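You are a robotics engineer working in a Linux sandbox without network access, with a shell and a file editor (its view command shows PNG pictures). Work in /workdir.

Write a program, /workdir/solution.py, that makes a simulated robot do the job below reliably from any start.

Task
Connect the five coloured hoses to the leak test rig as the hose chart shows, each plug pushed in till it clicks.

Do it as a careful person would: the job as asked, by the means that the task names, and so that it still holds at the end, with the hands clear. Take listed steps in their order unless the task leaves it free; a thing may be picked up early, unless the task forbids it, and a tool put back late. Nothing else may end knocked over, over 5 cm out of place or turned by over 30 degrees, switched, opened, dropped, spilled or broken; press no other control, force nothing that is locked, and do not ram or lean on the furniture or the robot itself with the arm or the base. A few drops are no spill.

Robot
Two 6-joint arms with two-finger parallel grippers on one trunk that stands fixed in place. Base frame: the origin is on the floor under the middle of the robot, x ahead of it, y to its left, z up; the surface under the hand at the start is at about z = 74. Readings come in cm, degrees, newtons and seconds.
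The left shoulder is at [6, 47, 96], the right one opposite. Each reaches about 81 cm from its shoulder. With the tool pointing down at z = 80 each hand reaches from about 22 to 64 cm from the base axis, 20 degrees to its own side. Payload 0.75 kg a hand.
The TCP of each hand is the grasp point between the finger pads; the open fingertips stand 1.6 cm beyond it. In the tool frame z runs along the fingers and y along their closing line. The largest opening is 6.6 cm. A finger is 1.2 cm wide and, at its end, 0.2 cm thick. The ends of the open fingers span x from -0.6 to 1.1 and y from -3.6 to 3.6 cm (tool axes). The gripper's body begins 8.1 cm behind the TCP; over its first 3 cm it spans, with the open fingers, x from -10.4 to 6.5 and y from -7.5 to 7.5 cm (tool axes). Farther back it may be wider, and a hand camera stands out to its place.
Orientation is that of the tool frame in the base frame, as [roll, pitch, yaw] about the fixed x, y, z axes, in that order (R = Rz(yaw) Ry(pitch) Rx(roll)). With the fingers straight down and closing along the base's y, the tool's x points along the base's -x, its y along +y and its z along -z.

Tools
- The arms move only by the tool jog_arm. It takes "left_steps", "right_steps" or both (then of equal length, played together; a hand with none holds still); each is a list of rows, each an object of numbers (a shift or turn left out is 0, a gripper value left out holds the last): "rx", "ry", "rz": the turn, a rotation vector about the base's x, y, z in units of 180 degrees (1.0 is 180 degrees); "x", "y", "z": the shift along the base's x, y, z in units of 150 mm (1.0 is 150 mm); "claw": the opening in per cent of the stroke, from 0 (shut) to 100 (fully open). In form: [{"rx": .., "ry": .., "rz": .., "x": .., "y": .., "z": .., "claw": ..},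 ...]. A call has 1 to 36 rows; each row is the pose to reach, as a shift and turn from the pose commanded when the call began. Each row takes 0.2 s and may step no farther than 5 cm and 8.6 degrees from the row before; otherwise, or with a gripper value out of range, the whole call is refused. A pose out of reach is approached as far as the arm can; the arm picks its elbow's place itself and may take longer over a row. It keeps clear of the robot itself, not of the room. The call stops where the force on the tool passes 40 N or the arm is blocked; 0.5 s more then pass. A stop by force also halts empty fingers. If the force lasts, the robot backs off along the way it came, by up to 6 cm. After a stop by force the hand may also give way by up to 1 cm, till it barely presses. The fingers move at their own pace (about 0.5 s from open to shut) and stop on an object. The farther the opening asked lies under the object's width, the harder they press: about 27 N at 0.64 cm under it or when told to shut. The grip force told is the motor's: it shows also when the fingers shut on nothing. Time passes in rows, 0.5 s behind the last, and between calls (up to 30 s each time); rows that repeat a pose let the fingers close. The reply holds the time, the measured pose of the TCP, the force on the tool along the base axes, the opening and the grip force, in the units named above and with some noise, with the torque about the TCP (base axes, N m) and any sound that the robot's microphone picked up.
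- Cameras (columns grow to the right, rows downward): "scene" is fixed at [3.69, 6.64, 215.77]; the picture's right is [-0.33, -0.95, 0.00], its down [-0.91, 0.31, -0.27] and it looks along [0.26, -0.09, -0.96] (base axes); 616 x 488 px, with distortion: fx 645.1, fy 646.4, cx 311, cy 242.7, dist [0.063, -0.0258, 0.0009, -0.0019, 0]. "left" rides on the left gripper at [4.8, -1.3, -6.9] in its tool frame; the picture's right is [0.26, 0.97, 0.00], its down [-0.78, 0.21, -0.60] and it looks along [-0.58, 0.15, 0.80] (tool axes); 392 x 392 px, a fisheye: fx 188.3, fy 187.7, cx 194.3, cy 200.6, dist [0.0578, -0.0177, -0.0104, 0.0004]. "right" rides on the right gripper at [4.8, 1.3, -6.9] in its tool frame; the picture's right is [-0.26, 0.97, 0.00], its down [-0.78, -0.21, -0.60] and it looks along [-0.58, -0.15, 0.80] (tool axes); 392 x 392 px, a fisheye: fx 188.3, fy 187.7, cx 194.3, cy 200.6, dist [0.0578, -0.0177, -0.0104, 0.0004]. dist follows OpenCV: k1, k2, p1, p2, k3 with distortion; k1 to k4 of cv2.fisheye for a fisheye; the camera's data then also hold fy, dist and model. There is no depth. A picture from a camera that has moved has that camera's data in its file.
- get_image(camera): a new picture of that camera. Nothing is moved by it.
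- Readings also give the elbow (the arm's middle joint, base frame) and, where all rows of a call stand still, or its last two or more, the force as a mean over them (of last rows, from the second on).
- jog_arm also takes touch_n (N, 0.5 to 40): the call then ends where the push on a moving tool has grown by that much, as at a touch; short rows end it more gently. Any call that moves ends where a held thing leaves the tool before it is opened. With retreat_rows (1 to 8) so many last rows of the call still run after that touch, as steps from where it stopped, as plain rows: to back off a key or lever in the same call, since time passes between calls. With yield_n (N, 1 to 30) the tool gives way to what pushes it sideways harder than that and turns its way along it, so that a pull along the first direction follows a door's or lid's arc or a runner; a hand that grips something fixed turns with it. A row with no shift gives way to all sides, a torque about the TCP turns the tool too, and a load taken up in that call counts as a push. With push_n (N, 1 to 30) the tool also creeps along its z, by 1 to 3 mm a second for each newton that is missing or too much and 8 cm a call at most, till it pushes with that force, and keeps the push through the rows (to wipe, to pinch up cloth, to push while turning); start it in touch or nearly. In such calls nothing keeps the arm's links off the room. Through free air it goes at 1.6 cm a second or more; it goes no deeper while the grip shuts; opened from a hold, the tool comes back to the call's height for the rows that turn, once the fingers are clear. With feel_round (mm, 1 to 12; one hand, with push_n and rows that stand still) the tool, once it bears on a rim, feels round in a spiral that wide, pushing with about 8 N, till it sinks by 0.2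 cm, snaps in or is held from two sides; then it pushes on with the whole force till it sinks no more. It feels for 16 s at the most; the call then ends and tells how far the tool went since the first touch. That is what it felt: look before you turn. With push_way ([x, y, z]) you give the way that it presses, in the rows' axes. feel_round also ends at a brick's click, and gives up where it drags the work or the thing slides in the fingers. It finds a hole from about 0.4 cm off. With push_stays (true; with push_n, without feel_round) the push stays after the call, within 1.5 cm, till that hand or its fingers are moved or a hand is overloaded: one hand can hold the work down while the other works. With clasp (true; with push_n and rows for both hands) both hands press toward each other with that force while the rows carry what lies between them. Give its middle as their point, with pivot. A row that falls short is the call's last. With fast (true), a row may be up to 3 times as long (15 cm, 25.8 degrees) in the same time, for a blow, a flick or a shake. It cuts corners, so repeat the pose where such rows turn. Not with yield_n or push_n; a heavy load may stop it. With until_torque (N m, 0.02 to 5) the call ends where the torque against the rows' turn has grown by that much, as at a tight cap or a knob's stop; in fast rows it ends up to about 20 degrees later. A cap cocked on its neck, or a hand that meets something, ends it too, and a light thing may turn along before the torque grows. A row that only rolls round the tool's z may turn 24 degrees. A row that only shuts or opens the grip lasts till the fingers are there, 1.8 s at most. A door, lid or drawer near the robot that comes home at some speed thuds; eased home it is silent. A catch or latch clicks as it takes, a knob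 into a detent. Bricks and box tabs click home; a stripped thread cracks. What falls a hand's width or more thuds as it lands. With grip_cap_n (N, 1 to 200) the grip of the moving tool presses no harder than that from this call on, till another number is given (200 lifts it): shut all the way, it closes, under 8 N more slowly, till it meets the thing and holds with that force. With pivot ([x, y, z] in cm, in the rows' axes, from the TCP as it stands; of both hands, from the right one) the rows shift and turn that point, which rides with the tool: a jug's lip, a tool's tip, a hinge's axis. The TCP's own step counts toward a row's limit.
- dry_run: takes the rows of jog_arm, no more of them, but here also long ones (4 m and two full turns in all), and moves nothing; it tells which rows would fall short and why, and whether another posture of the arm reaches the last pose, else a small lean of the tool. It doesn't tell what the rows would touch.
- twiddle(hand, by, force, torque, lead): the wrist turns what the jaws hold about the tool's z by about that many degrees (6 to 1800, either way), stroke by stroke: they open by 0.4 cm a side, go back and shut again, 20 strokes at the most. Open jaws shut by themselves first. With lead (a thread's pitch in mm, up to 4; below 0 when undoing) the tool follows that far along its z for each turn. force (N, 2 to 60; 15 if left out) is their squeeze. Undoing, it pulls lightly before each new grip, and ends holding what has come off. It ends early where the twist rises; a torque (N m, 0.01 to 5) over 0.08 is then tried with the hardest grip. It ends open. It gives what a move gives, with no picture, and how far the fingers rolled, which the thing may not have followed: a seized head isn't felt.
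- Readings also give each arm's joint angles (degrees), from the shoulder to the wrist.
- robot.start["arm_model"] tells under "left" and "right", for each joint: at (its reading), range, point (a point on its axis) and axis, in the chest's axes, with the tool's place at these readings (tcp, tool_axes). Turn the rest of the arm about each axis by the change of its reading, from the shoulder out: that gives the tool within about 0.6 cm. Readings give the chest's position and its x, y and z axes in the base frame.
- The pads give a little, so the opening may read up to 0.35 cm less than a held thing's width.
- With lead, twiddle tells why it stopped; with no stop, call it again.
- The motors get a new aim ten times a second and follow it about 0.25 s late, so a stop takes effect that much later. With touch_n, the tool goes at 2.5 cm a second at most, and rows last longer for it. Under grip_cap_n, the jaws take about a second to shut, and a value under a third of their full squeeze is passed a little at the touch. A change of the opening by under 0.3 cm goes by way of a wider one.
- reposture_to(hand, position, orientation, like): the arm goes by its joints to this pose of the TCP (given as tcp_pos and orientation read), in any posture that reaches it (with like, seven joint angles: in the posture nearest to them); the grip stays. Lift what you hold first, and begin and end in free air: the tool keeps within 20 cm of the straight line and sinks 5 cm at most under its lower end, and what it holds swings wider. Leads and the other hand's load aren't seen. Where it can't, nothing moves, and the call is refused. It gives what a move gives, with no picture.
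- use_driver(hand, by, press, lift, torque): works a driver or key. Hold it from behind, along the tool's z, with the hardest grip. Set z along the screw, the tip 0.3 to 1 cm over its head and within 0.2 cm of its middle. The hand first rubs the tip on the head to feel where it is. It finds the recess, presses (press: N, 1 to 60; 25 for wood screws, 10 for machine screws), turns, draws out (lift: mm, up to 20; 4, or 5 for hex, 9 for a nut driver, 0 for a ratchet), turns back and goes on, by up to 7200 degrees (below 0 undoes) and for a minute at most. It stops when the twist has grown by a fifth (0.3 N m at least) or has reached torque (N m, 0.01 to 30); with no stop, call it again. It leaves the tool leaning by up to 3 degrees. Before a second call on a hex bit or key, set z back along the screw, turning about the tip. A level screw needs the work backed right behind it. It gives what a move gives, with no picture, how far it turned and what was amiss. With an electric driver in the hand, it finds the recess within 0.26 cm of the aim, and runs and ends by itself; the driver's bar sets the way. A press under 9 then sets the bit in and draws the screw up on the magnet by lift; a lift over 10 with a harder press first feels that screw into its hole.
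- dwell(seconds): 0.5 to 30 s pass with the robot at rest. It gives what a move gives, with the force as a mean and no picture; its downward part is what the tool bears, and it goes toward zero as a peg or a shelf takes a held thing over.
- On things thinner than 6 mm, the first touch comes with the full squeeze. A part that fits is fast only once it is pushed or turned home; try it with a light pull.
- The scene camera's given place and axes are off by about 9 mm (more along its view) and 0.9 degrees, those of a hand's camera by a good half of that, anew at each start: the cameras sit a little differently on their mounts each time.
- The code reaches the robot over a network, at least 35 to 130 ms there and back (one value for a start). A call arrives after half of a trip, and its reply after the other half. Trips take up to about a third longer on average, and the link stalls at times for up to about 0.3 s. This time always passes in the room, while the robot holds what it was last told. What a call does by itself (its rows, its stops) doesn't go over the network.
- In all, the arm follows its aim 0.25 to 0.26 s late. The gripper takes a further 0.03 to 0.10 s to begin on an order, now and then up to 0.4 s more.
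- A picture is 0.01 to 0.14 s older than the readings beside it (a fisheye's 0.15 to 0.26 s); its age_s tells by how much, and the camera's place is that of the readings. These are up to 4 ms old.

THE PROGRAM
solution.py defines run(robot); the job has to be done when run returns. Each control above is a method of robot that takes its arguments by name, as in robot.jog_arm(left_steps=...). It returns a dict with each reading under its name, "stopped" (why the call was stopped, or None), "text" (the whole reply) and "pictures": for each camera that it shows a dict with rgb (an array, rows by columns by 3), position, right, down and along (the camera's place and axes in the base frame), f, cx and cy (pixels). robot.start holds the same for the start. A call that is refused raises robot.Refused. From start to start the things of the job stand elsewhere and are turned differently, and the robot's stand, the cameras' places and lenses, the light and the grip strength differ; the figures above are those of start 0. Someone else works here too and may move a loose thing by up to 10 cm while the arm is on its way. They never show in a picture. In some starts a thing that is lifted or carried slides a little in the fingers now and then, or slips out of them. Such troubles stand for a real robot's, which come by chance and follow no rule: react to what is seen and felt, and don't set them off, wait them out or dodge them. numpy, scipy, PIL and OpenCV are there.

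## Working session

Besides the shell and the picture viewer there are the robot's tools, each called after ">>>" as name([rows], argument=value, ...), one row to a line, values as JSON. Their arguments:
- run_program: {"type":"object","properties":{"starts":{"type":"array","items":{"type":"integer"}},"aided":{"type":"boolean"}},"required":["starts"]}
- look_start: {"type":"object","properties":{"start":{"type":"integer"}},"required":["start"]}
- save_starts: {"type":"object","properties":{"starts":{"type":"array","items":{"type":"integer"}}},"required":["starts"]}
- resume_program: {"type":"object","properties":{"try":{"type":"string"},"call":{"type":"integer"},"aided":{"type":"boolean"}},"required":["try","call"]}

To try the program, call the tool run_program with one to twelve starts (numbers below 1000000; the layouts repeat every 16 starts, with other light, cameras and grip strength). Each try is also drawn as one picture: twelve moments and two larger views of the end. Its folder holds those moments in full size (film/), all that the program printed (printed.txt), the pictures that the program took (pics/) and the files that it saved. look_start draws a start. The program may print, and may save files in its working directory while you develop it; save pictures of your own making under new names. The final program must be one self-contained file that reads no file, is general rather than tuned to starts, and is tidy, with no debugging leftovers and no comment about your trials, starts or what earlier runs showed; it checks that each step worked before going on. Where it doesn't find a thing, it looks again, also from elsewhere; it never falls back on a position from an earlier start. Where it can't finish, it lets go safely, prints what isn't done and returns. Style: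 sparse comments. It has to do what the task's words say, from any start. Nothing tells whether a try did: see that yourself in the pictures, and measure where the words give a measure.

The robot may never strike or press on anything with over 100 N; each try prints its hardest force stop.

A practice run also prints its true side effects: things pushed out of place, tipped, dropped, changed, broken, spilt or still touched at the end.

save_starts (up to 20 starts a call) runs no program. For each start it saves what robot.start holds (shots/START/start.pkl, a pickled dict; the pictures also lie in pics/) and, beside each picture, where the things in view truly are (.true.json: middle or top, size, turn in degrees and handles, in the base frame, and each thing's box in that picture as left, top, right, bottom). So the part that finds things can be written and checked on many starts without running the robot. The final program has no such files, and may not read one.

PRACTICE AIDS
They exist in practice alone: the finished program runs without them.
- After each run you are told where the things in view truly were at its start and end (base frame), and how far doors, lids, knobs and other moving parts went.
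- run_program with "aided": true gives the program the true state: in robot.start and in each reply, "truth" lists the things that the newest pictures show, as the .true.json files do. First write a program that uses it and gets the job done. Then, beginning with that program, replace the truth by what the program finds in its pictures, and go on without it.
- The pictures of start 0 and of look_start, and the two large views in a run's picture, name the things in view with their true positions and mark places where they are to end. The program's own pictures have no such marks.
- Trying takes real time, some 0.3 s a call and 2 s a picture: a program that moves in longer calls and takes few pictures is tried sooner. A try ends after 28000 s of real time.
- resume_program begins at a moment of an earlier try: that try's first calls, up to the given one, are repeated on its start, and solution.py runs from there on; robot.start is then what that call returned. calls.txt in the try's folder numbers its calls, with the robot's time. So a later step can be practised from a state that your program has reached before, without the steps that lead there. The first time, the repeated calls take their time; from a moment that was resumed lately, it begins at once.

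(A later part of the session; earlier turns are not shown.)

```bash
cd /workdir && cat src/5_hand.py
```

```text
# ---------------------------------------------------------------- hand

BENCH = np.array([55.0, 0, 74])
HOLD = 1.15 * Z
TRAVEL = 8
SEATED = SOCKETS - 1.1 * X
HAND_POINTS = np.r_[lattice([-10.4, 6.5], [-4, 0, 4], [-8.1]), lattice([-4, 0, 4], [-7.5, 7.5], [-8.1]),
                    lattice([-3, 2], [-5.8, 0, 5.8], [-4.5])]
BLOCKS = np.array([(front, box[2], box[3], top) for box, topper in zip(BOXES, (13.5, 14.5, 14, 14, 12, 17))
                   for front, top in ((0, box[4]), (2, topper))])
FINGERS = [Solid(part) for part in FINGER_PARTS]
TILTS = np.array([0, 8, 15, 20, 25, 30, 35, 40])


def nominal_hold(tilt, along=-0.3, reverse=0):
    """The (place, axes) in the tool frame of a plug gripped this far ahead of its middle."""
    axes = tool_axes(tilt).T @ about(Z, reverse)
    return HOLD - along * axes[:, 0], axes


def carrying(held, point, heading=0.0, roll=0.0):
    """The tool pose that has the held plug level at this point."""
    R = about(Z, heading) @ about(X, roll) @ held[1].T
    return point - R @ held[0], R


def backed(pose, distance):
    return pose[0] - distance * pose[1][..., 2], pose[1]


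def crowding(p, R, opening=3, ports=()):
    """A cost for the hand coming near the table, the rig or the plugs in these ports; infinite where it may hit them."""
    x, y, z = np.moveaxis(p[..., None] + R @ HAND_POINTS.T, -2, 0)[..., None]
    front, left, right, top = BLOCKS.T
    gap = np.minimum(np.maximum.reduce([front - x, y - left, right - y, z - top]), z).min((-1, -2))
    knobs = np.vstack([SOCKETS + 0.8 * X] + [SEATED[port] + np.outer((0.5, -0.7, -1.7), X) for port in ports])
    knobs = (knobs - p[..., None, :]) @ R
    knobs[..., 1] = abs(knobs[..., 1]) - np.asarray(opening)[..., None] / 2
    room = np.min([(knobs @ part.planes[:, :3].T + part.planes[:, 3]).max(-1) for part in FINGERS], (0, -1)) - 0.9
    return np.where((gap > 0.5) & (room > -0.1), 2 * beyond(2, gap) ** 2 + 8 * beyond(0.7, room) ** 2, np.inf)


class Grasp:
    """A way to take a lying plug: the tool's pose, the ways to it and up from it, and how the plug is then held."""

    def __init__(self, pose, opening, tilt, heading, roll, along, reverse, lift):
        self.pose, self.opening = pose, opening
        place, axes = nominal_hold(tilt, along, reverse)
        self.held = place - lift * axes[:, 2], axes
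        x, y, z = pose[0] + pose[1] @ self.held[0]
        out = pose[0] - np.clip(x + 7.8, 1, None) * X
        self.way_in = [backed(pose, 11), backed(pose, 4)]
        self.way_out = [(out + 0.6 * Z, pose[1]), (out + max(TRAVEL - z, 1) * Z, pose[1])]


class Hand:
    """An arm with its camera, moved in the rig's frame; each look at the rig corrects its readings."""

    def __init__(self, robot, side, filled):
        self.robot, self.side, self.sign, self.filled = robot, side, 1 if side == "left" else -1, filled
        self.arm = Arm(robot, side)
        self.camera = Camera(robot.start["pictures"][side], self.arm)
        self.origin, self.facing, self.held = BENCH, np.eye(3), None
        self.error, self.usual, self.sureness = np.zeros(6), np.zeros(6), np.zeros((6, 6))

    def pose(self, error=None):
        error = self.error if error is None else error
        return (self.arm.p - self.origin) @ self.facing + error[:3], turn(error[3:]) @ self.facing.T @ self.arm.R

    def reading(self, p, R):
        return self.origin + (p - self.error[:3]) @ self.facing.T, self.facing @ turn(-self.error[3:]) @ R

    def station(self, x, y, z, tilt):
        """A pose x from the rig's front, y from the robot's middle to this hand's side, z over the table."""
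        return np.array([x, ((BENCH - self.origin) @ self.facing)[1] + self.sign * y, z]), tool_axes(tilt)

    def move(self, *poses, **how):
        self.arm.move([self.reading(*pose) for pose in poses], **how)

    def settle(self, pose, tolerance):
        for _ in range(5):
            self.move(pose, pace=1.5)
            if norm(self.pose()[0] - pose[0]) < tolerance:
                break

    def park(self, y=20):
        pose = self.station(-17, y, 21, 8)
        if norm(self.pose()[0] - pose[0]) > 3:
            self.move(pose, pace=4.5, opening=STROKE)
        if self.arm.astray:
            self.arm.reposture(*self.reading(*pose))

    def let_go(self):
        self.held = None
        self.arm.grip(max(2.8, self.arm.opening))
        p, R = self.pose()
        self.move(backed((p, R), max(4, (12 - p[2]) / -R[2, 2])), pace=2)

    def snap(self):
        self.arm.read(self.robot.dwell(seconds=0.5))
        return self.robot.get_image(camera=self.side)["pictures"][self.side]["rgb"]

    def locate(self, rgb):
        """Searches the whole bench for the rig."""
        view = View(self.camera, rgb, self.arm.opening, *self.pose())
        start = view.p, view.R
        search_rig(view, view.free, lattice(spread(12, 3), spread(18, 1), spread(4, 1)), 3)
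        match, _ = align_rig(view, view.free, start, [10] * 3 + [5 * DEG] * 3, ((4, 1), (4, 1), (2, 1), (1, 1.2)))
        return view if match > 0.6 else None

    def look(self):
        """A view placed by the rig in it."""
        view = View(self.camera, self.snap(), self.arm.opening, *self.pose(self.usual))
        start, doubt = (view.p, view.R), np.array([0.5] * 3 + [1.2 * DEG] * 3)
        plugs = [(SEATED[port], np.eye(3)) for port in self.filled]
        held = [(view.p + view.R @ self.held[0], view.R @ self.held[1])] if self.held else []
        rgb = balanced(view)
        hoses = painted(rgb, "red") | painted(rgb, "green") | (tint(rgb, "yellow") > 0.3)
        usable = view.free & ~grow(hoses, 2) & ~plug_shadow(view, plugs + held)
        search_rig(view, usable, lattice(spread(1, 1), spread(1.5, 0.25), spread(1.5, 0.25)), 2.5)
        view.match, information = align_rig(view, usable, start, doubt, ((2, 1.2), (1, 1.2), (1, 1.2)))
        p, R = self.pose(np.zeros(6))
        error = np.r_[view.p - p, angle(view.R @ R.T)]
        view.placed = view.match > 0.5 and norm((error - self.usual) / doubt) < 7
        if view.placed:
            weight = np.linalg.inv(np.linalg.inv(information + 1e-3 * np.eye(6)) + np.diag((doubt / 2) ** 2))
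            self.sureness = 0.75 * self.sureness + weight
            self.usual = self.usual + np.linalg.solve(self.sureness + np.diag(doubt ** -2), weight @ (error - self.usual))
            self.error = error
        view.p, view.R = self.pose()
        view.usable = view.free & ~plug_shadow(view, plugs)
        return view

    def effort(self, p, R, opening=3):
        return self.arm.effort(*self.reading(p, R)) + crowding(p, R, opening, self.filled)

    def way_effort(self, *poses):
        steps = [step for a, b in zip(poses, poses[1:]) for step in between(a, b, 6)]
        return self.effort(*map(np.array, zip(*steps)), 2).max()

    def peer(self, point):
        """Looks down on the point from as nearly above as the arm reaches."""
        back, aside, tilt, heading = lattice(np.arange(0, 16, 2), np.arange(0, 21, 2), (0, 8, 16), (0, 20, 40)).T
        R = tool_axes(tilt, -self.sign * heading)
        eyes = np.c_[min(point[0] - 1, -10) - back, point[1] + self.sign * aside, 19 + 0 * back]
        p, middle = eyes - R @ self.camera.place, R @ self.camera.axes[:, 2]
        cost = np.hypot(back, aside) / 2 + heading / 25 + 20 * beyond(0.78, dot(unit(point - eyes), middle))
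        best = np.argmin(cost + self.effort(p, R))
        self.move((p[best], R[best]), pace=4.5, opening=STROKE)
        return self.look()

    def plan_insertion(self, held, port):
        """The least effort of putting a plug so held into the port, and the roll for it."""
        rolls = -self.sign * np.arange(-10, 36, 5)
        costs = abs(rolls) / 15 + abs(rolls / 22) ** 3 + np.maximum(
            *(self.effort(*carrying(held, SEATED[port] - gap * X, 0, rolls), 2.8) for gap in (0, 3.5)))
        return costs.min(), rolls[costs.argmin()]

    def way_to_port(self, held, port):
        front = carrying(held, SOCKETS[port] - (NOSE + 2) * X, 0, self.plan_insertion(held, port)[1])
        return [(front[0] + (TRAVEL - SOCKETS[port, 2]) * Z - X, front[1]), front]

    def plan_grasp(self, plug, port=None, litter=np.zeros((0, 3)), whim=0):
        """The cheapest (cost, grasp), fit for the port if one is given; whim varies the choice after failures."""
        skews = np.array([0, -15, 15, -30, 30])
        options = lattice(TILTS, (0, -12, 12, -24, 24), skews, (0, 180) if port is None else [0], (-0.3, -1, 0.3), (3, 2.4))
        tilt, roll, skew, reverse, along, opening = options.T
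        cost = ((roll / 14) ** 2 + (skew / 20) ** 2 + 1.5 * abs(along + 0.3) + 2 * beyond(along, 0) + 2 * (3 - opening)
                + min(whim, 3) * np.random.default_rng(whim).random(len(options)) ** 0.3 * 2)
        heading, opening = plug.heading + skew + reverse, opening + abs(skew) / 35
        R = tool_axes(tilt, heading, roll)
        lift = beyond(opening / 2 * np.sin(abs(roll) * DEG) + 0.55, plug.p[2])
        p = plug.p + np.outer(along, plug.R[:, 0]) - R @ HOLD - lift[:, None] * tool_axes(0, heading, roll)[..., 2]
        ahead, aside, _ = np.moveaxis((litter - (p + R @ HOLD)[:, None]) @ about(Z, heading), -1, 0)
        under = (np.clip(1.5 - abs(ahead + 0.2), 0, 0.5) * np.clip(abs(aside) - 0.4, 0, 0.4)
                 * np.clip(opening[:, None] / 2 + 0.55 - abs(aside), 0, 0.5))
        cost = cost + under @ np.where(litter[:, 2] < 2, 6, 2) + self.effort(p, R, opening)
        if port is None:
            cost += abs(tilt - 15) / 20
        else:
            entering = np.array([self.plan_insertion(nominal_hold(option), port)[0] for option in TILTS])
            cost += abs(tilt - 29) / 5 + entering[np.searchsorted(TILTS, tilt)]

        def grasp(k):
            return Grasp((p[k], R[k]), opening[k], tilt[k], heading[k], roll[k], along[k], reverse[k], lift[k])

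        def ways(k):
            way = grasp(k)
            onward = [] if port is None else self.way_to_port(way.held, port)
            return self.way_effort(self.station(-17, 20, 21, 8), *way.way_in, way.pose, *way.way_out, *onward) / 2

        total, best = cheapest(cost, ways)
        return total, None if best is None else grasp(best)
```

```bash
cd /workdir && cat src/6_job.py
```

```text
# ---------------------------------------------------------------- job

PUSHES = ((0.4, 0), (0.8, 5), (1, 10), (1.1, 14), (1.2, 18), (1.3, 22), (1.4, 26))
PROBES = 0.2 * np.array([0 * Z, 0 * Z, Z, -Z, Y, -Y])
TABLE = lattice(np.arange(-26, -2, 0.25), np.arange(-46, 46, 0.25))
MOST_ROUNDS = 45


class Job:
    def __init__(self, robot):
        self.robot, self.chart, self.views = robot, None, []
        self.filled, self.checked = set(), set()
        self.hands = [Hand(robot, side, self.filled) for side in ("left", "right")]
        self.setbacks, self.phantoms = dict.fromkeys(COLOURS, 0), []
        self.colour = None

    def open_ports(self, colour):
        return [port for port, name in enumerate(self.chart) if name == colour and port not in self.filled]

    def ends(self, without=None):
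        return {colour: 2 - len(self.open_ports(colour)) for colour in COLOURS if colour != without}

    def find_rig(self):
        views = []
        for hand in self.hands:
            shots = [(self.robot.start["pictures"][hand.side]["rgb"], hand.arm.opening)]
            for x, y, z, tilt in ((32, 20, 104, 55), (30, 16, 110, 45), (38, 24, 100, 55)):
                hand.arm.reposture([x, hand.sign * y, z], tool_axes(tilt))
                shots.append((hand.snap(), hand.arm.opening))
                hand.camera.calibrate(shots)
                view = hand.locate(shots[-1][0])
                if view:
                    views.append(view)
                    break
            else:
                raise Failed("the rig was not found")
        read, seen = np.array([hand.arm.p for hand in self.hands]), np.array([view.p for view in views])
        yaw = np.arcsin(np.cross(unit(seen[0] - seen[1]), unit(read[0] - read[1]))[2])
        facing = turn(yaw * Z * (abs(yaw) > 3 * DEG))
        for hand, view in zip(self.hands, views):
            hand.origin, hand.facing = np.r_[(read - seen @ facing.T).mean(0)[:2], BENCH[2]], facing
            p, R = hand.pose()
            hand.error = hand.usual = np.r_[view.p - p, angle(view.R @ R.T)]

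    def read_chart(self):
        for place, hand in itertools.product(((-8, 14, 30, 65), (-5, 10, 27, 75), (-12, 18, 34, 60)), self.hands):
            self.engage(hand, hand.station(*place)[0])
            hand.move(hand.station(*place))
            self.chart = chart_colours(hand.look())
            if self.chart:
                return
        raise Failed("the chart could not be read")

    def engage(self, hand, *points):
        """Takes the other hand out of the way of work at these points."""
        other = self.hands[hand is self.hands[0]]
        reach = max(other.sign * (point[1] - other.station(0, 0, 0, 0)[0][1]) for point in points)
        other.park(20 if reach < -6 else 38)

    def nearest_hand(self, point):
        hand = max(self.hands, key=lambda hand: hand.arm.reserve(*hand.reading(point, tool_axes(0))))
        self.engage(hand, point)
        return hand

    def overview(self):
        for hand in sorted(self.hands, key=lambda hand: hand.pose()[0][2]):
            hand.park()
        self.views = [hand.look() for hand in self.hands]
        found = [(plug.quality - norm((plug.p - view.eye)[:2]) / 80, plug)
                 for view in self.views for plug in find_plugs(view, view.usable)]
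        return distinct(plug for _, plug in sorted(found, key=lambda entry: -entry[0]))

    def credible(self, plugs, colour):
        """The likeliest loose plugs of this colour, from left to right."""
        def credit(plug):
            return plug.quality - 0.15 * sum(old.colour == colour and norm(old.p - plug.p) < 1.5 for old in self.phantoms)

        own = sorted((plug for plug in plugs if plug.colour == colour and credit(plug) > 0.3), key=credit, reverse=True)
        return sorted(own[:len(self.open_ports(colour))], key=lambda plug: -plug.p[1])

    def choose(self, plugs):
        """The hose to work on: one that is begun, else the one that will least cover the other plugs."""
        def cost(colour):
            ports, own = self.open_ports(colour), self.credible(plugs, colour)
            delay = 10 * (self.setbacks[colour] // 4) + 6 * (len(ports) - len(own))
            if len(ports) == 1 or colour == self.colour or not own:
                return delay - 4
            sockets, now = SOCKETS[ports, 1], np.mean([plug.p[1] for plug in own])
            bend = [-22, 0.7 * sockets.mean() + 0.3 * now]
            legs = np.concatenate([np.linspace([-5, y], bend, 12) for y in sockets])
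            cover = sum(np.exp(-norm(legs - plug.p[:2]).min() ** 2 / 18) for plug in plugs if plug.colour != colour)
            return delay + cover - 3 * (abs(sockets.mean() - now) > 16 > abs(now) + 5)

        return min((colour for colour in COLOURS if self.open_ports(colour)), key=cost)

    def pair(self, own, ports):
        """Which plug goes next and where: so that its mate is pulled little and the hose, if it can be, not twisted."""
        if len(own) == 1:
            return own[0], min(ports, key=lambda port: abs(SOCKETS[port, 1] - own[0].p[1]))

        def cost(option):
            first, end = option
            plug, mate, y = own[first], own[1 - first], SOCKETS[ports[end], 1]
            crosses = (y - mate.p[1]) * (plug.p[1] - mate.p[1]) < 0
            return 4 * (first != end) + 9 * crosses + beyond(abs(y - mate.p[1]), 22) + beyond(mate.p[0], -9) / 2

        first, end = min(itertools.product((0, 1), repeat=2), key=cost)
        return own[first], ports[end]

    def search(self, colour):
        """Looks closely for plugs that the overview did not show: in their sockets, then all over the table."""
        ports = self.open_ports(colour)
        for port in ports:
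            view = self.check(port)
            own = self.credible(find_plugs(view, view.usable, [colour]), colour)
            if own or port in self.filled:
                return own
        for x, y in sorted(lattice((-9, -22), spread(36, 12)), key=lambda at: abs(at[1] - SOCKETS[ports, 1].mean())):
            point = np.array([x, y, 0])
            view = self.nearest_hand(point).peer(point)
            own = self.credible(find_plugs(view, view.usable, [colour]), colour)
            if own:
                return own
        raise Failed(f"a {colour} plug was not found")

    def examine(self, hand, plug):
        """The plug as seen from above, and that view."""
        view = hand.peer(plug.p)
        near = [other for other in find_plugs(view, view.usable, [plug.colour], plug.p[:2], (6, 6))
                if norm(other.p - plug.p) < 3.5]
        if not near:
            self.phantoms.append(plug)
            raise Failed(f"the {plug.colour} plug is not where it seemed to be")
        return min(near, key=lambda other: norm(other.p - plug.p) / 10 - other.quality), view

    def pick(self, hand, plug, above, grasp):
        colour = plug.colour
        hand.move(*grasp.way_in, opening=grasp.opening + 0.5)
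        view = hand.look()
        shots = [(shot, paint_image(shot, balanced(shot), shot.usable, colour, plug.p)) for shot in (above, view)]
        both = fit_plug(shots, colour, plug.pose, [1, 1, 0.6, 15, 8, 10])
        close = fit_plug(shots[1:], colour, both.pose, [0.4, 0.4, 0.05, 15, 1, 2])
        if close.quality < 0.3:
            raise Failed(f"the {colour} plug is no longer there")
        shift = close.p - plug.p
        if close.p[2] < LYING + 0.35:
            shift[2] = LYING - plug.p[2]
        pose = grasp.pose[0] + shift, grasp.pose[1]
        hand.move(backed(pose, 2), pace=1.5, opening=grasp.opening)
        hand.settle(backed(pose, 0.9), 0.2)
        hand.move(pose, wrench=np.zeros(6))
        hand.arm.grip(0)
        if not 1.3 < hand.arm.opening < 1.95:
            raise Failed(f"the {colour} plug was not gripped well")
        hand.held = grasp.held
        hand.move((pose[0] + 0.2 * Z, pose[1]), *grasp.way_out, pace=2)

    def burdened(self, hand, colour):
        """Whether another hose lies across the held plug."""
        view = hand.look()
        body = Solid(view.p + (hand.held[0] + 0.85 * BODY @ hand.held[1].T) @ view.R.T)
        rgb = balanced(view)[view.free & (cast([body], view.eye, view.rays())[1] == 0)]
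        foreign = np.any([painted(rgb, other) for other in COLOURS], 0) & ~painted(rgb, colour)
        return foreign.mean() > 0.12

    def put_down(self, hand, colour, port, mates, away=0):
        """Lays the held plug on a clear spot from which it is easy to take to its port."""
        here = hand.pose()
        place, pointing = here[0] + here[1] @ hand.held[0], here[1] @ hand.held[1][:, 0]
        sides = np.argmin([norm(TABLE - view.eye[:2]) for view in self.views], 0)
        litter = [hose_points(view, view.free, TABLE[sides == k], self.ends(colour)) for k, view in enumerate(self.views)]
        litter += [np.linspace(p + NOSE * R[:, 0], p - 10 * R[:, 0], 15) for p, R in mates] + [SOCKETS]
        x, y, heading = lattice(np.arange(-21, -8), np.round(place[1]) + spread(24, 1), spread(100, 20)).T
        spots, axes = np.c_[x, y, 0 * x + LYING], about(Z, heading)[..., 0]
        room = KDTree(np.concatenate(litter)[:, :2]).query([(spots + k * axes)[:, :2] for k in (-1.5, 0, 1.2)])[0].min(0)
        moved = norm((spots - place)[:, :2])
        cost = (beyond(3.2, room) ** 2 + moved / 6 + 2 * beyond(away, moved) + abs(heading) / 40 + norm(axes - pointing)
                + beyond(abs(y), 36) + beyond(x, -12) / 2 + hand.effort(*carrying(hand.held, spots, heading)) / 2)
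        for p, _ in mates:
            cost += beyond(norm(spots - p), 22)
        onward = []
        for taker, tilt in itertools.product(self.hands, (20, 30, 38)):
            held = nominal_hold(tilt)
            pose = taker.reading(*carrying(held, spots, heading))
            short = 15 + 3 * beyond(1, taker.arm.reserve(*pose)) + abs(heading) / 10
            onward.append(taker.plan_insertion(held, port)[0] + abs(tilt - 30) / 5 + np.minimum(taker.arm.effort(*pose), short))

        def way(k):
            return [(here[0] + beyond(TRAVEL, place[2]) * Z - beyond(place[0], -7) * X, here[1])] + [
                carrying(hand.held, np.r_[spots[k, :2], z], heading[k]) for z in (TRAVEL, 2, LYING + 0.2)]

        _, best = cheapest(cost + np.min(onward, 0), lambda k: hand.way_effort(*way(k)) / 2)
        if best is None:
            raise Failed(f"there is no place to lay the {colour} plug down")
        *over, down = way(best)
        self.engage(hand, place, spots[best])
        hand.move(*over, pace=2.5)
        hand.move(down, wrench=np.zeros(6))
        hand.let_go()

    def insert(self, hand, colour, port):
        """Takes the held plug to the port and pushes it in; False if it is still in the hand, clear of the socket."""
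        hand.move(*hand.way_to_port(hand.held, port), pace=2.5)
        roll = None
        for probe in [None, *PROBES]:
            view = hand.look()
            if hand.arm.opening < 1.25:
                raise Failed(f"the {colour} plug slipped out")
            held, quality = fit_held(view, colour, hand.held, hand.arm.opening)
            effort, best_roll = hand.plan_insertion(held, port)
            if quality < 1.6 or effort == np.inf or (HOLD - held[0]) @ held[1][:, 0] > 0.6:
                return False
            hand.held, roll = held, best_roll if roll is None or abs(roll - best_roll) > 5 else roll
            contact, R = carrying(held, SOCKETS[port] - NOSE * X, 0, roll)
            if probe is not None:
                hand.settle((contact + probe - 0.35 * X, R), 0.12)
                if self.push(hand, contact + probe, R):
                    self.filled.add(port)
                    hand.let_go()
                    return True
            hand.move((contact - 1.2 * X, R), pace=1)
        return False

    def push(self, hand, contact, R):
        """Pushes ever harder from the pose at which the nose meets the socket; True at the click."""
        arm, clicks = hand.arm, hand.arm.clicks
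        way = hand.facing @ X
        wrench = np.r_[way, np.cross(arm.R @ hand.held[0], way)]
        for depth, force in PUSHES:
            try:
                hand.move((contact + max(depth, (hand.pose()[0] - contact)[0]) * X, R), wrench=force * wrench)
            except Failed:
                break
            on_rim = force >= 5 and (hand.pose()[0] - contact)[0] < (0.25 if force < 10 else 0.5)
            if arm.clicks > clicks or on_rim:
                break
        arm.relax()
        return arm.clicks > clicks

    def seat_gap(self, view, port):
        """How far the plug in this port stands out from home; None if the port is empty."""
        colour, start = self.chart[port], np.r_[SEATED[port] - 0.3 * X, 15, 0, 0]
        image = paint_image(view, balanced(view), view.free, colour, start[:3] + 2 * MIDDLE)
        plug = fit_plug([(view, image)], colour, start, [1.5, 0.3, 0.05, 30, 2, 3])
        return SEATED[port, 0] - plug.p[0] if plug.quality > 0.35 and abs(plug.p[1] - start[1]) < 0.5 else None

    def check(self, port):
        """Looks at the port and presses home a plug that has not clicked or stands out; returns the view."""
        hand = self.nearest_hand(SEATED[port])
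        view = hand.peer(SEATED[port])
        gap = self.seat_gap(view, port)
        if port in self.filled and gap is not None and gap < 0.3:
            self.checked.add(port)
            return view
        self.filled.discard(port)
        if gap is not None:
            self.press_home(hand, port, gap)
        return view

    def press_home(self, hand, port, gap):
        held = min((nominal_hold(tilt) for tilt in (30, 35, 25, 20)), key=lambda held: hand.plan_insertion(held, port)[0])
        contact, R = carrying(held, SOCKETS[port] - NOSE * X, 0, hand.plan_insertion(held, port)[1])
        pose = contact + (1.4 - gap) * X, R
        self.checked.clear()
        hand.move(backed(pose, 8), backed(pose, 3), opening=3)
        hand.look()
        hand.settle(pose, 0.15)
        hand.arm.grip(0)
        hand.held = held
        if hand.arm.opening > 1.25 and (self.push(hand, contact, R) or gap < 0.15):
            self.filled.add(port)
        hand.let_go()

    def connect(self, own):
        """Takes one of these plugs of a hose to its port or, if that cannot be done from where it lies, to a better place."""
        colour, whim = own[0].colour, self.setbacks[own[0].colour]
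        plug, port = self.pair(own, self.open_ports(colour))
        mates = [(mate.p, mate.R) for mate in own if mate is not plug]
        mates += [(SEATED[other], np.eye(3)) for other in self.filled if self.chart[other] == colour]

        def plan(hands, litter):
            plans = [(*hand.plan_grasp(plug, goal, litter, whim), hand, goal) for hand in hands for goal in (port, None)]
            best = min(plans, key=lambda plan: plan[0] + 12 * (plan[3] is None))
            if best[1] is None:
                raise Failed(f"no hand can take the {colour} plug where it lies")
            return best[1:]

        _, hand, _ = plan(self.hands, np.zeros((0, 3)))
        self.engage(hand, plug.p, SOCKETS[port])
        plug, view = self.examine(hand, plug)
        cells, usable = TABLE[norm(TABLE - plug.p[:2]) < 3.6], view.free & ~plug_shadow(view, [(plug.p, plug.R)])
        grasp, _, goal = plan([hand], hose_points(view, usable, cells, self.ends()))
        self.checked.clear()
        self.pick(hand, plug, view, grasp)
        if len(hose_points(view, view.free, cells, self.ends(colour))) > 10 and self.burdened(hand, colour):
            self.put_down(hand, colour, port, mates, 4)
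        elif goal is None or not self.insert(hand, colour, port):
            self.put_down(hand, colour, port, mates)

    def recover(self):
        """Lays down whatever a hand still holds and lifts the hands clear."""
        for hand in self.hands:
            p, R = hand.pose()
            if hand.held and hand.arm.opening > 0.3:
                back = p - beyond(p[0], -11) * X
                held, hand.held = hand.held, None
                hand.move((back, R), pace=1.5)
                hand.move((np.r_[back[:2], 2.5], R), pace=1.5, wrench=np.zeros(6))
            if p[2] < 11:
                hand.let_go()

    def step(self):
        self.recover()
        if len(self.filled) == len(PORTS):
            for port in sorted(self.filled - self.checked):
                self.check(port)
            return
        plugs, count = self.overview(), len(self.filled)
        colour = self.colour = self.choose(plugs)
        try:
            own = self.credible(plugs, colour) or self.search(colour)
            if own:
                self.connect(own)
        finally:
            self.setbacks[colour] = 0 if len(self.filled) > count else self.setbacks[colour] + 1

    def work(self):
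        self.find_rig()
        self.read_chart()
        for _ in range(MOST_ROUNDS):
            try:
                self.step()
            except (Failed, self.robot.Refused) as trouble:
                print(trouble)
            if len(self.checked) == len(PORTS):
                break
        self.recover()
        for hand in self.hands:
            hand.park()


def run(robot):
    job = Job(robot)
    try:
        job.work()
    except (Failed, robot.Refused) as trouble:
        print(trouble)
    missing = [PORTS[port][0] for port in range(len(PORTS)) if port not in job.filled]
    print("Not connected: " + ", ".join(missing) if missing else "All five hoses are connected.")
```

```bash
cd /workdir && cat src/2_view.py src/3_rig.py
```

```text
# ---------------------------------------------------------------- pictures and shapes

def blur(image, sigma):
    return cv2.GaussianBlur(np.asarray(image, np.float32), (0, 0), sigma)


def grow(mask, pixels):
    disc = cv2.getStructuringElement(cv2.MORPH_ELLIPSE, (2 * pixels + 1,) * 2)
    return cv2.dilate(mask.astype(np.uint8), disc) > 0


def sample(image, pixels):
    flat = np.asarray(pixels, np.float32).reshape(-1, 2)
    table = np.pad(flat, ((0, -len(flat) % 512), (0, 0))).reshape(-1, 512, 2)
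    values = cv2.remap(np.asarray(image, np.float32), table, None, cv2.INTER_LINEAR)
    return values.reshape(-1, *image.shape[2:])[:len(flat)].reshape(pixels.shape[:-1] + image.shape[2:])


def lattice(*ranges):
    return np.stack(np.meshgrid(*ranges, indexing="ij"), -1).reshape(-1, len(ranges)).astype(float)


def spread(half, step):
    return step * np.arange(-round(half / step), round(half / step) + 1)


def prism(x_range, radius, sides):
    """Corners of a prism along x, with one pair of them on the y axis."""
    x, phi = lattice(x_range, np.arange(sides) * 2 * np.pi / sides).T
    return np.c_[x, radius * np.cos(phi), radius * np.sin(phi)]


class Solid:
    def __init__(self, corners, colour=(0, 0, 0)):
        self.planes = np.unique(ConvexHull(corners).equations.round(4), axis=0).astype(np.float32)
        self.middle = np.mean(corners, 0)
        self.radius = norm(corners - self.middle).max()
        self.colour = colour


def cast(solids, origin, rays):
    """For each ray: the distance to the first solid, that solid's index (or -1) and its normal."""
    flat = rays.reshape(-1, 3).astype(np.float32)
    depth, which, normal = np.full(len(flat), 1e4), np.full(len(flat), -1), np.zeros_like(flat)
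    for k, solid in enumerate(solids):
        way = (solid.middle - origin).astype(np.float32)
        clear = way @ way - solid.radius ** 2
        near = np.flatnonzero(flat @ way > (np.sqrt(clear) if clear > 0 else -np.inf))
        slope = solid.planes[:, :3] @ flat[near].T + np.float32(1e-9)
        reach = -(solid.planes @ np.r_[origin, 1]).astype(np.float32)[:, None] / slope
        entries = np.where(slope < 0, reach, 0)
        entry = entries.max(0)
        hit = entry < np.minimum(np.where(slope > 0, reach, 1e4).min(0), depth[near])
        near = near[hit]
        depth[near], which[near], normal[near] = entry[hit], k, solid.planes[entries[:, hit].argmax(0), :3]
    return depth.reshape(rays.shape[:-1]), which.reshape(rays.shape[:-1]), normal.reshape(rays.shape)


# Finger points as (tool x, distance outward from the pad, tool z).
FINGER_EDGES = np.array([[[0.61, 0.1, 1.6], [1.21, 1.49, -1.48]], [[-2.8, 0.69, -5.13], [-0.42, 0.03, 1.45]]])
FINGER_PARTS = [np.array(part) for part in (
    [[0.65, 0, 1.65], [0.65, 0.15, 1.65], [-0.42, 0, 1.55], [1.55, 2.2, -3], [-2, 2.2, -3], [-3, 0.72, -5.7],
     [2.05, 0.78, -5.7]],
    [[1.5, 2.1, -2.9], [1.5, 3.3, -3.3], [1.85, 4, -4.1], [2.1, 3.9, -5.3], [2.4, 2.9, -8], [2.4, 1.2, -8],
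     [2.05, 0.9, -5.7], [-2, 2.1, -2.9], [-2.2, 3.3, -3.2], [-2.5, 4.1, -4.1], [-3, 4.2, -5.3], [-3.6, 3.5, -8],
     [-3.6, 1, -8], [-3, 0.8, -5.7]])]


def on_finger(points, side, opening):
    return (points + Y * opening / 2) * [1, side, 1]


class Camera:
    """A hand's fisheye; place and axes are in the tool frame."""

    def __init__(self, picture, arm):
        self.focal, self.centre = np.array([picture["f"], picture["fy"]]), np.array([picture["cx"], picture["cy"]])
        self.terms = np.r_[np.asarray(picture["dist"])[::-1], 1]
        self.place = (picture["position"] - arm.p) @ arm.R
        self.axes = turn(angle(arm.R.T @ np.array([picture[k] for k in ("right", "down", "along")]).T))
        flat = (np.dstack(np.indices(picture["rgb"].shape[:2])[::-1]) - self.centre) / self.focal
        angles = np.linspace(0, 1.3, 500)
        off_axis = np.interp(norm(flat), angles * np.polyval(self.terms, angles ** 2), angles)
        self.rays = np.dstack([unit(flat) * np.sin(off_axis)[..., None], np.cos(off_axis)]) @ self.axes.T
        self.field = (off_axis < 63 * DEG) & (self.rays[..., 2] > 0.2)
        self.field[[0, -1]] = self.field[:, [0, -1]] = False

    def pixels(self, ways):
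        ways = ways @ self.axes
        side = np.hypot(ways[..., 0], ways[..., 1]) + 1e-9
        off_axis = np.arctan2(side, ways[..., 2])
        scale = off_axis * np.polyval(self.terms, np.minimum(off_axis, 1.3) ** 2) / side
        return self.centre + self.focal * ways[..., :2] * scale[..., None]

    def calibrate(self, shots):
        """Finds the camera's true place from the outlines of the open fingers in (rgb, opening) shots."""
        along = np.linspace(0.05, 0.95, 12)[:, None]
        for step, width in ((0.2, 4), (0.07, 2), (0.025, 1.2)):
            places, score = self.place + lattice(*[spread(n * step, step) for n in (7, 7, 10)]), 0
            for (rgb, opening), side, edge in itertools.product(shots, (-1, 1), FINGER_EDGES):
                shade = blur(np.sqrt(rgb.mean(2)), 0.8)
                a, b = on_finger(edge, side, opening)
                points = a + along * (b - a)
                tangent = unit(np.gradient(self.pixels(points - self.place), axis=0))
                out = tangent[:, ::-1] * [side * width, -side * width]
                pixels = self.pixels(points - places[:, None])
                score = score + np.clip(sample(shade, pixels + out) - sample(shade, pixels - out), -1, 5).mean(1)
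            self.place = places[np.argmax(score)]

    def unhidden(self, opening):
        fingers = [Solid(on_finger(part, side, opening)) for part in FINGER_PARTS for side in (-1, 1)]
        return self.field & ~grow(cast(fingers, self.place, self.rays)[1] >= 0, 3)


class View:
    """A picture with the pose (p, R) of the tool that took it, in the rig's frame."""

    def __init__(self, camera, rgb, opening, p, R):
        self.camera, self.rgb, self.p, self.R = camera, rgb.astype(np.float32), p, R
        self.free = camera.unhidden(opening)

    @property
    def eye(self):
        return self.p + self.R @ self.camera.place

    def rays(self):
        return self.camera.rays @ self.R.T

    def pixels(self, points):
        return self.camera.pixels((points - self.eye) @ self.R)


# ---------------------------------------------------------------- rig
# The rig's frame: x = 0 in the front of its boxes, y = 0 in their middle, z = 0 on the table.

DARK, SLATE, LIGHT, AZURE = (65, 66, 68), (96, 107, 116), (171, 172, 174), (60, 95, 140)
BOXES = [("SILENCER", 5.75, 36.82, 30.1, 9.06, DARK), ("REGULATOR", 6.59, 27.92, 20.14, 9.99, SLATE),
         ("FILL VALVE", 7.7, 17.22, 0.8, 10.5, LIGHT), ("LEAK SENSOR", 9.8, -1.85, -18.12, 13.96, AZURE),
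         ("SEAL HEAD", 6.26, -20.8, -28.2, 10.14, LIGHT), ("TANK", 3.76, -29.94, -37.46, 9.06, SLATE)]
PORTS = [("VENT", 2.62, 33.5), ("AIR", 1.67, 24), ("EXHAUST", 4.4, 14.5), ("SUPPLY", 3.7, 9), ("OUT", 1.95, 3.5),
         ("INLET", 2.85, -4.5), ("TEST", 2.37, -10), ("REFERENCE", 4.63, -15.5), ("PART", 2.49, -24.5),
         ("VOLUME", 4.02, -33.75)]
SOCKETS = np.array([[-1.23, y, 4.93] for _, _, y in PORTS])
TEXELS = 30


def draw_front():
    front = np.zeros((15 * TEXELS, 80 * TEXELS, 3), np.float32)

    def area(left, right, top, bottom):
        return front[round((15 - top) * TEXELS):round((15 - bottom) * TEXELS),
                     round((40 - left) * TEXELS):round((40 - right) * TEXELS)]

    def write(text, width, y, z):
        sizes = {"I ": 0.28, "FLT": 0.61, "EPSVXY": 0.667, "OG": 0.78, "M": 0.83}
        ends = np.cumsum([0] + [next((w for k, w in sizes.items() if letter in k), 0.722) for letter in text])
        em = width / (ends[-1] - 0.07)
        ends = y + (ends[-1] / 2 - ends) * em
        for letter, left, right in zip(text, ends, ends[1:]):
            glyph = cv2.putText(np.zeros((120, 120), np.uint8), letter, (20, 95), cv2.FONT_HERSHEY_SIMPLEX, 3, 255, 15)
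            u, v, w, h = cv2.boundingRect(glyph)
            if w:
                bearing = em * (0.015 if letter in "ATVXY" else 0.035)
                patch = area(left - bearing, right + bearing, z + 0.344 * em, z - 0.344 * em)
                ink = cv2.resize(glyph[v:v + h, u:u + w], patch.shape[1::-1], interpolation=cv2.INTER_AREA) / 255
                patch += ink[..., None] * ((35 if patch.mean() > 125 else 255) - patch)

    for title, width, left, right, _, colour in BOXES:
        area(left + 0.5, right - 0.5, 15, 0)[:] = colour
        write(title, width, (left + right) / 2, 8.34)
    for label, width, y in PORTS:
        write(label, width, y, 6.87)
    area(-5.04, -15.0, 13.17, 9.71)[:] = 195, 190, 150
    return blur(front, 0.8)


FRONT = draw_front()
RIG = ([Solid(lattice((0, 8.44), box[2:4], (0.5, box[4])), box[5]) for box in BOXES]
       + [Solid(lattice((-0.4, 9), (-39.2, 39.2), (0, 0.88)), (125, 120, 119)),
          Solid(lattice((-0.63, -0.47), (-39.2, 39.2), (0.65, 0.87)), (194,) * 3),
          Solid(lattice((-3, 9), (-41, 41), (-1, 0)), (170,) * 3)]
       + [Solid(socket + part[:, [0, 2, 1]], (grey,) * 3) for socket in SOCKETS for part, grey in (
           (prism((0, 1), 0.97, 16), 171), (prism((-0.01, 0.1), 0.37, 12), 71),
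           (prism((0.46, 1.3), 1.2, 6), 119))])


def render_rig(view):
    """The rig as the view should show it: colours, the points seen, and where they can be trusted."""
    rays = view.rays()
    depth, which, normal = cast(RIG, view.eye, rays)
    points = view.eye + np.minimum(depth, 60)[..., None] * rays
    shade = 1 - 0.45 * abs(normal[..., 1]) + 0.02 * normal[..., 2]
    rgb = np.array([solid.colour for solid in RIG])[which] * shade[..., None]
    x, y, z = np.moveaxis(points, -1, 0)
    front = (which >= 0) & (which < len(BOXES)) & (normal[..., 0] < -0.5)
    if front.any():
        rgb[front] = sample(FRONT, np.c_[40 - y[front], 15 - z[front]] * TEXELS - 0.5)
    digits = (abs(y + 10) < 4.5) & (abs(z - 11.4) < 0.95)
    return rgb, points, (which >= 0) & (z > -0.01) & ~digits & ~((x > 1.5) & (z > 8.5))


def contrast(rgb, mask, sigma):
    """Band-passed log colours of even local strength, blind to exposure and colour cast."""
    mask = mask.astype(np.float32)[..., None]

    def mean(image, s):
        return blur(image * mask, s).reshape(image.shape) / (blur(mask, s)[..., None] + 1e-4)

    level = np.log(mean(rgb, sigma) + 25)
    band = level - mean(level, 2.5 * sigma)
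    return mask * band / np.sqrt(mean((band ** 2).sum(2, keepdims=True), 3 * sigma) + 0.006)


def shrink(image, factor):
    return cv2.resize(np.asarray(image, np.float32), None, fx=1 / factor, fy=1 / factor, interpolation=cv2.INTER_AREA)


def search_rig(view, usable, shifts, sigma):
    rgb, points, known = render_rig(view)
    model, seen = contrast(rgb, known, sigma), np.dstack([contrast(view.rgb, usable, sigma), usable])
    marks = known & view.camera.field & (norm(model) > 0.4)
    if not marks.any():
        return
    points, model = (part[marks][::1 + marks.sum() // 1500] for part in (points, model))
    scores = []
    for batch in np.array_split(shifts, 1 + len(shifts) // 200):
        found = sample(seen, view.pixels(points - batch[:, None]))
        scores += list((found[..., :3] * model).sum((1, 2)) / (found[..., 3] @ norm(model) ** 2 + 30) ** 0.75)
    view.p = view.p + shifts[np.argmax(scores)]


def align_rig(view, usable, start, doubt, levels):
    """Moves the view's pose till the rig matches; returns the correlation and the pose's information matrix."""
    match, information = 0, np.zeros((6, 6))
    for factor, sigma in levels:
        rgb, points, known = render_rig(view)
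        known &= view.camera.field
        if (known & usable).sum() < 300:
            return 0, np.zeros((6, 6))
        points = points[known]
        pixels, flow = view.pixels(points), np.zeros(known.shape + (2, 6), np.float32)
        ways = list(np.eye(3)) + [np.cross(axis, points - view.p) for axis in np.eye(3)]
        flow[known] = np.stack([(view.pixels(points - 1e-3 * way) - pixels) * 1e3 for way in ways], -1)
        flow, rgb = flow[factor // 2::factor, factor // 2::factor] / factor, shrink(rgb, factor)
        for _ in range(4):
            warped = np.zeros(known.shape + (4,), np.float32)
            warped[known] = sample(np.dstack([view.rgb, usable]), view.pixels(points))
            warped = shrink(warped, factor)
            mask = warped[..., 3] > 0.95
            model, seen = contrast(rgb, mask, sigma), contrast(warped[..., :3], mask, sigma)
            inner = ~grow(~mask, 1)
            weight = (1 / (1 + (blur(norm(seen - model) ** 2, 2 * sigma) / 0.4) ** 2))[inner]
            dv, du = (slope[inner] for slope in np.gradient((model + seen) / 2, axis=(0, 1)))
            jacobian = (du[..., None] * flow[inner][:, None, 0] + dv[..., None] * flow[inner][:, None, 1])
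            weighted = (jacobian * weight[:, None, None]).reshape(-1, 6).T / (15 * sigma ** 2)
            information, prior = weighted @ jacobian.reshape(-1, 6), np.diag(1 / np.square(doubt))
            gone = np.r_[view.p - start[0], angle(view.R @ start[1].T)]
            step = -np.linalg.solve(information + prior, weighted @ (seen - model)[inner].ravel() + prior @ gone)
            view.p, view.R = view.p + step[:3], turn(step[3:]) @ view.R
            match = (seen * model).sum() / np.sqrt((seen ** 2).sum() * (model ** 2).sum() + 1)
    return match, information
```

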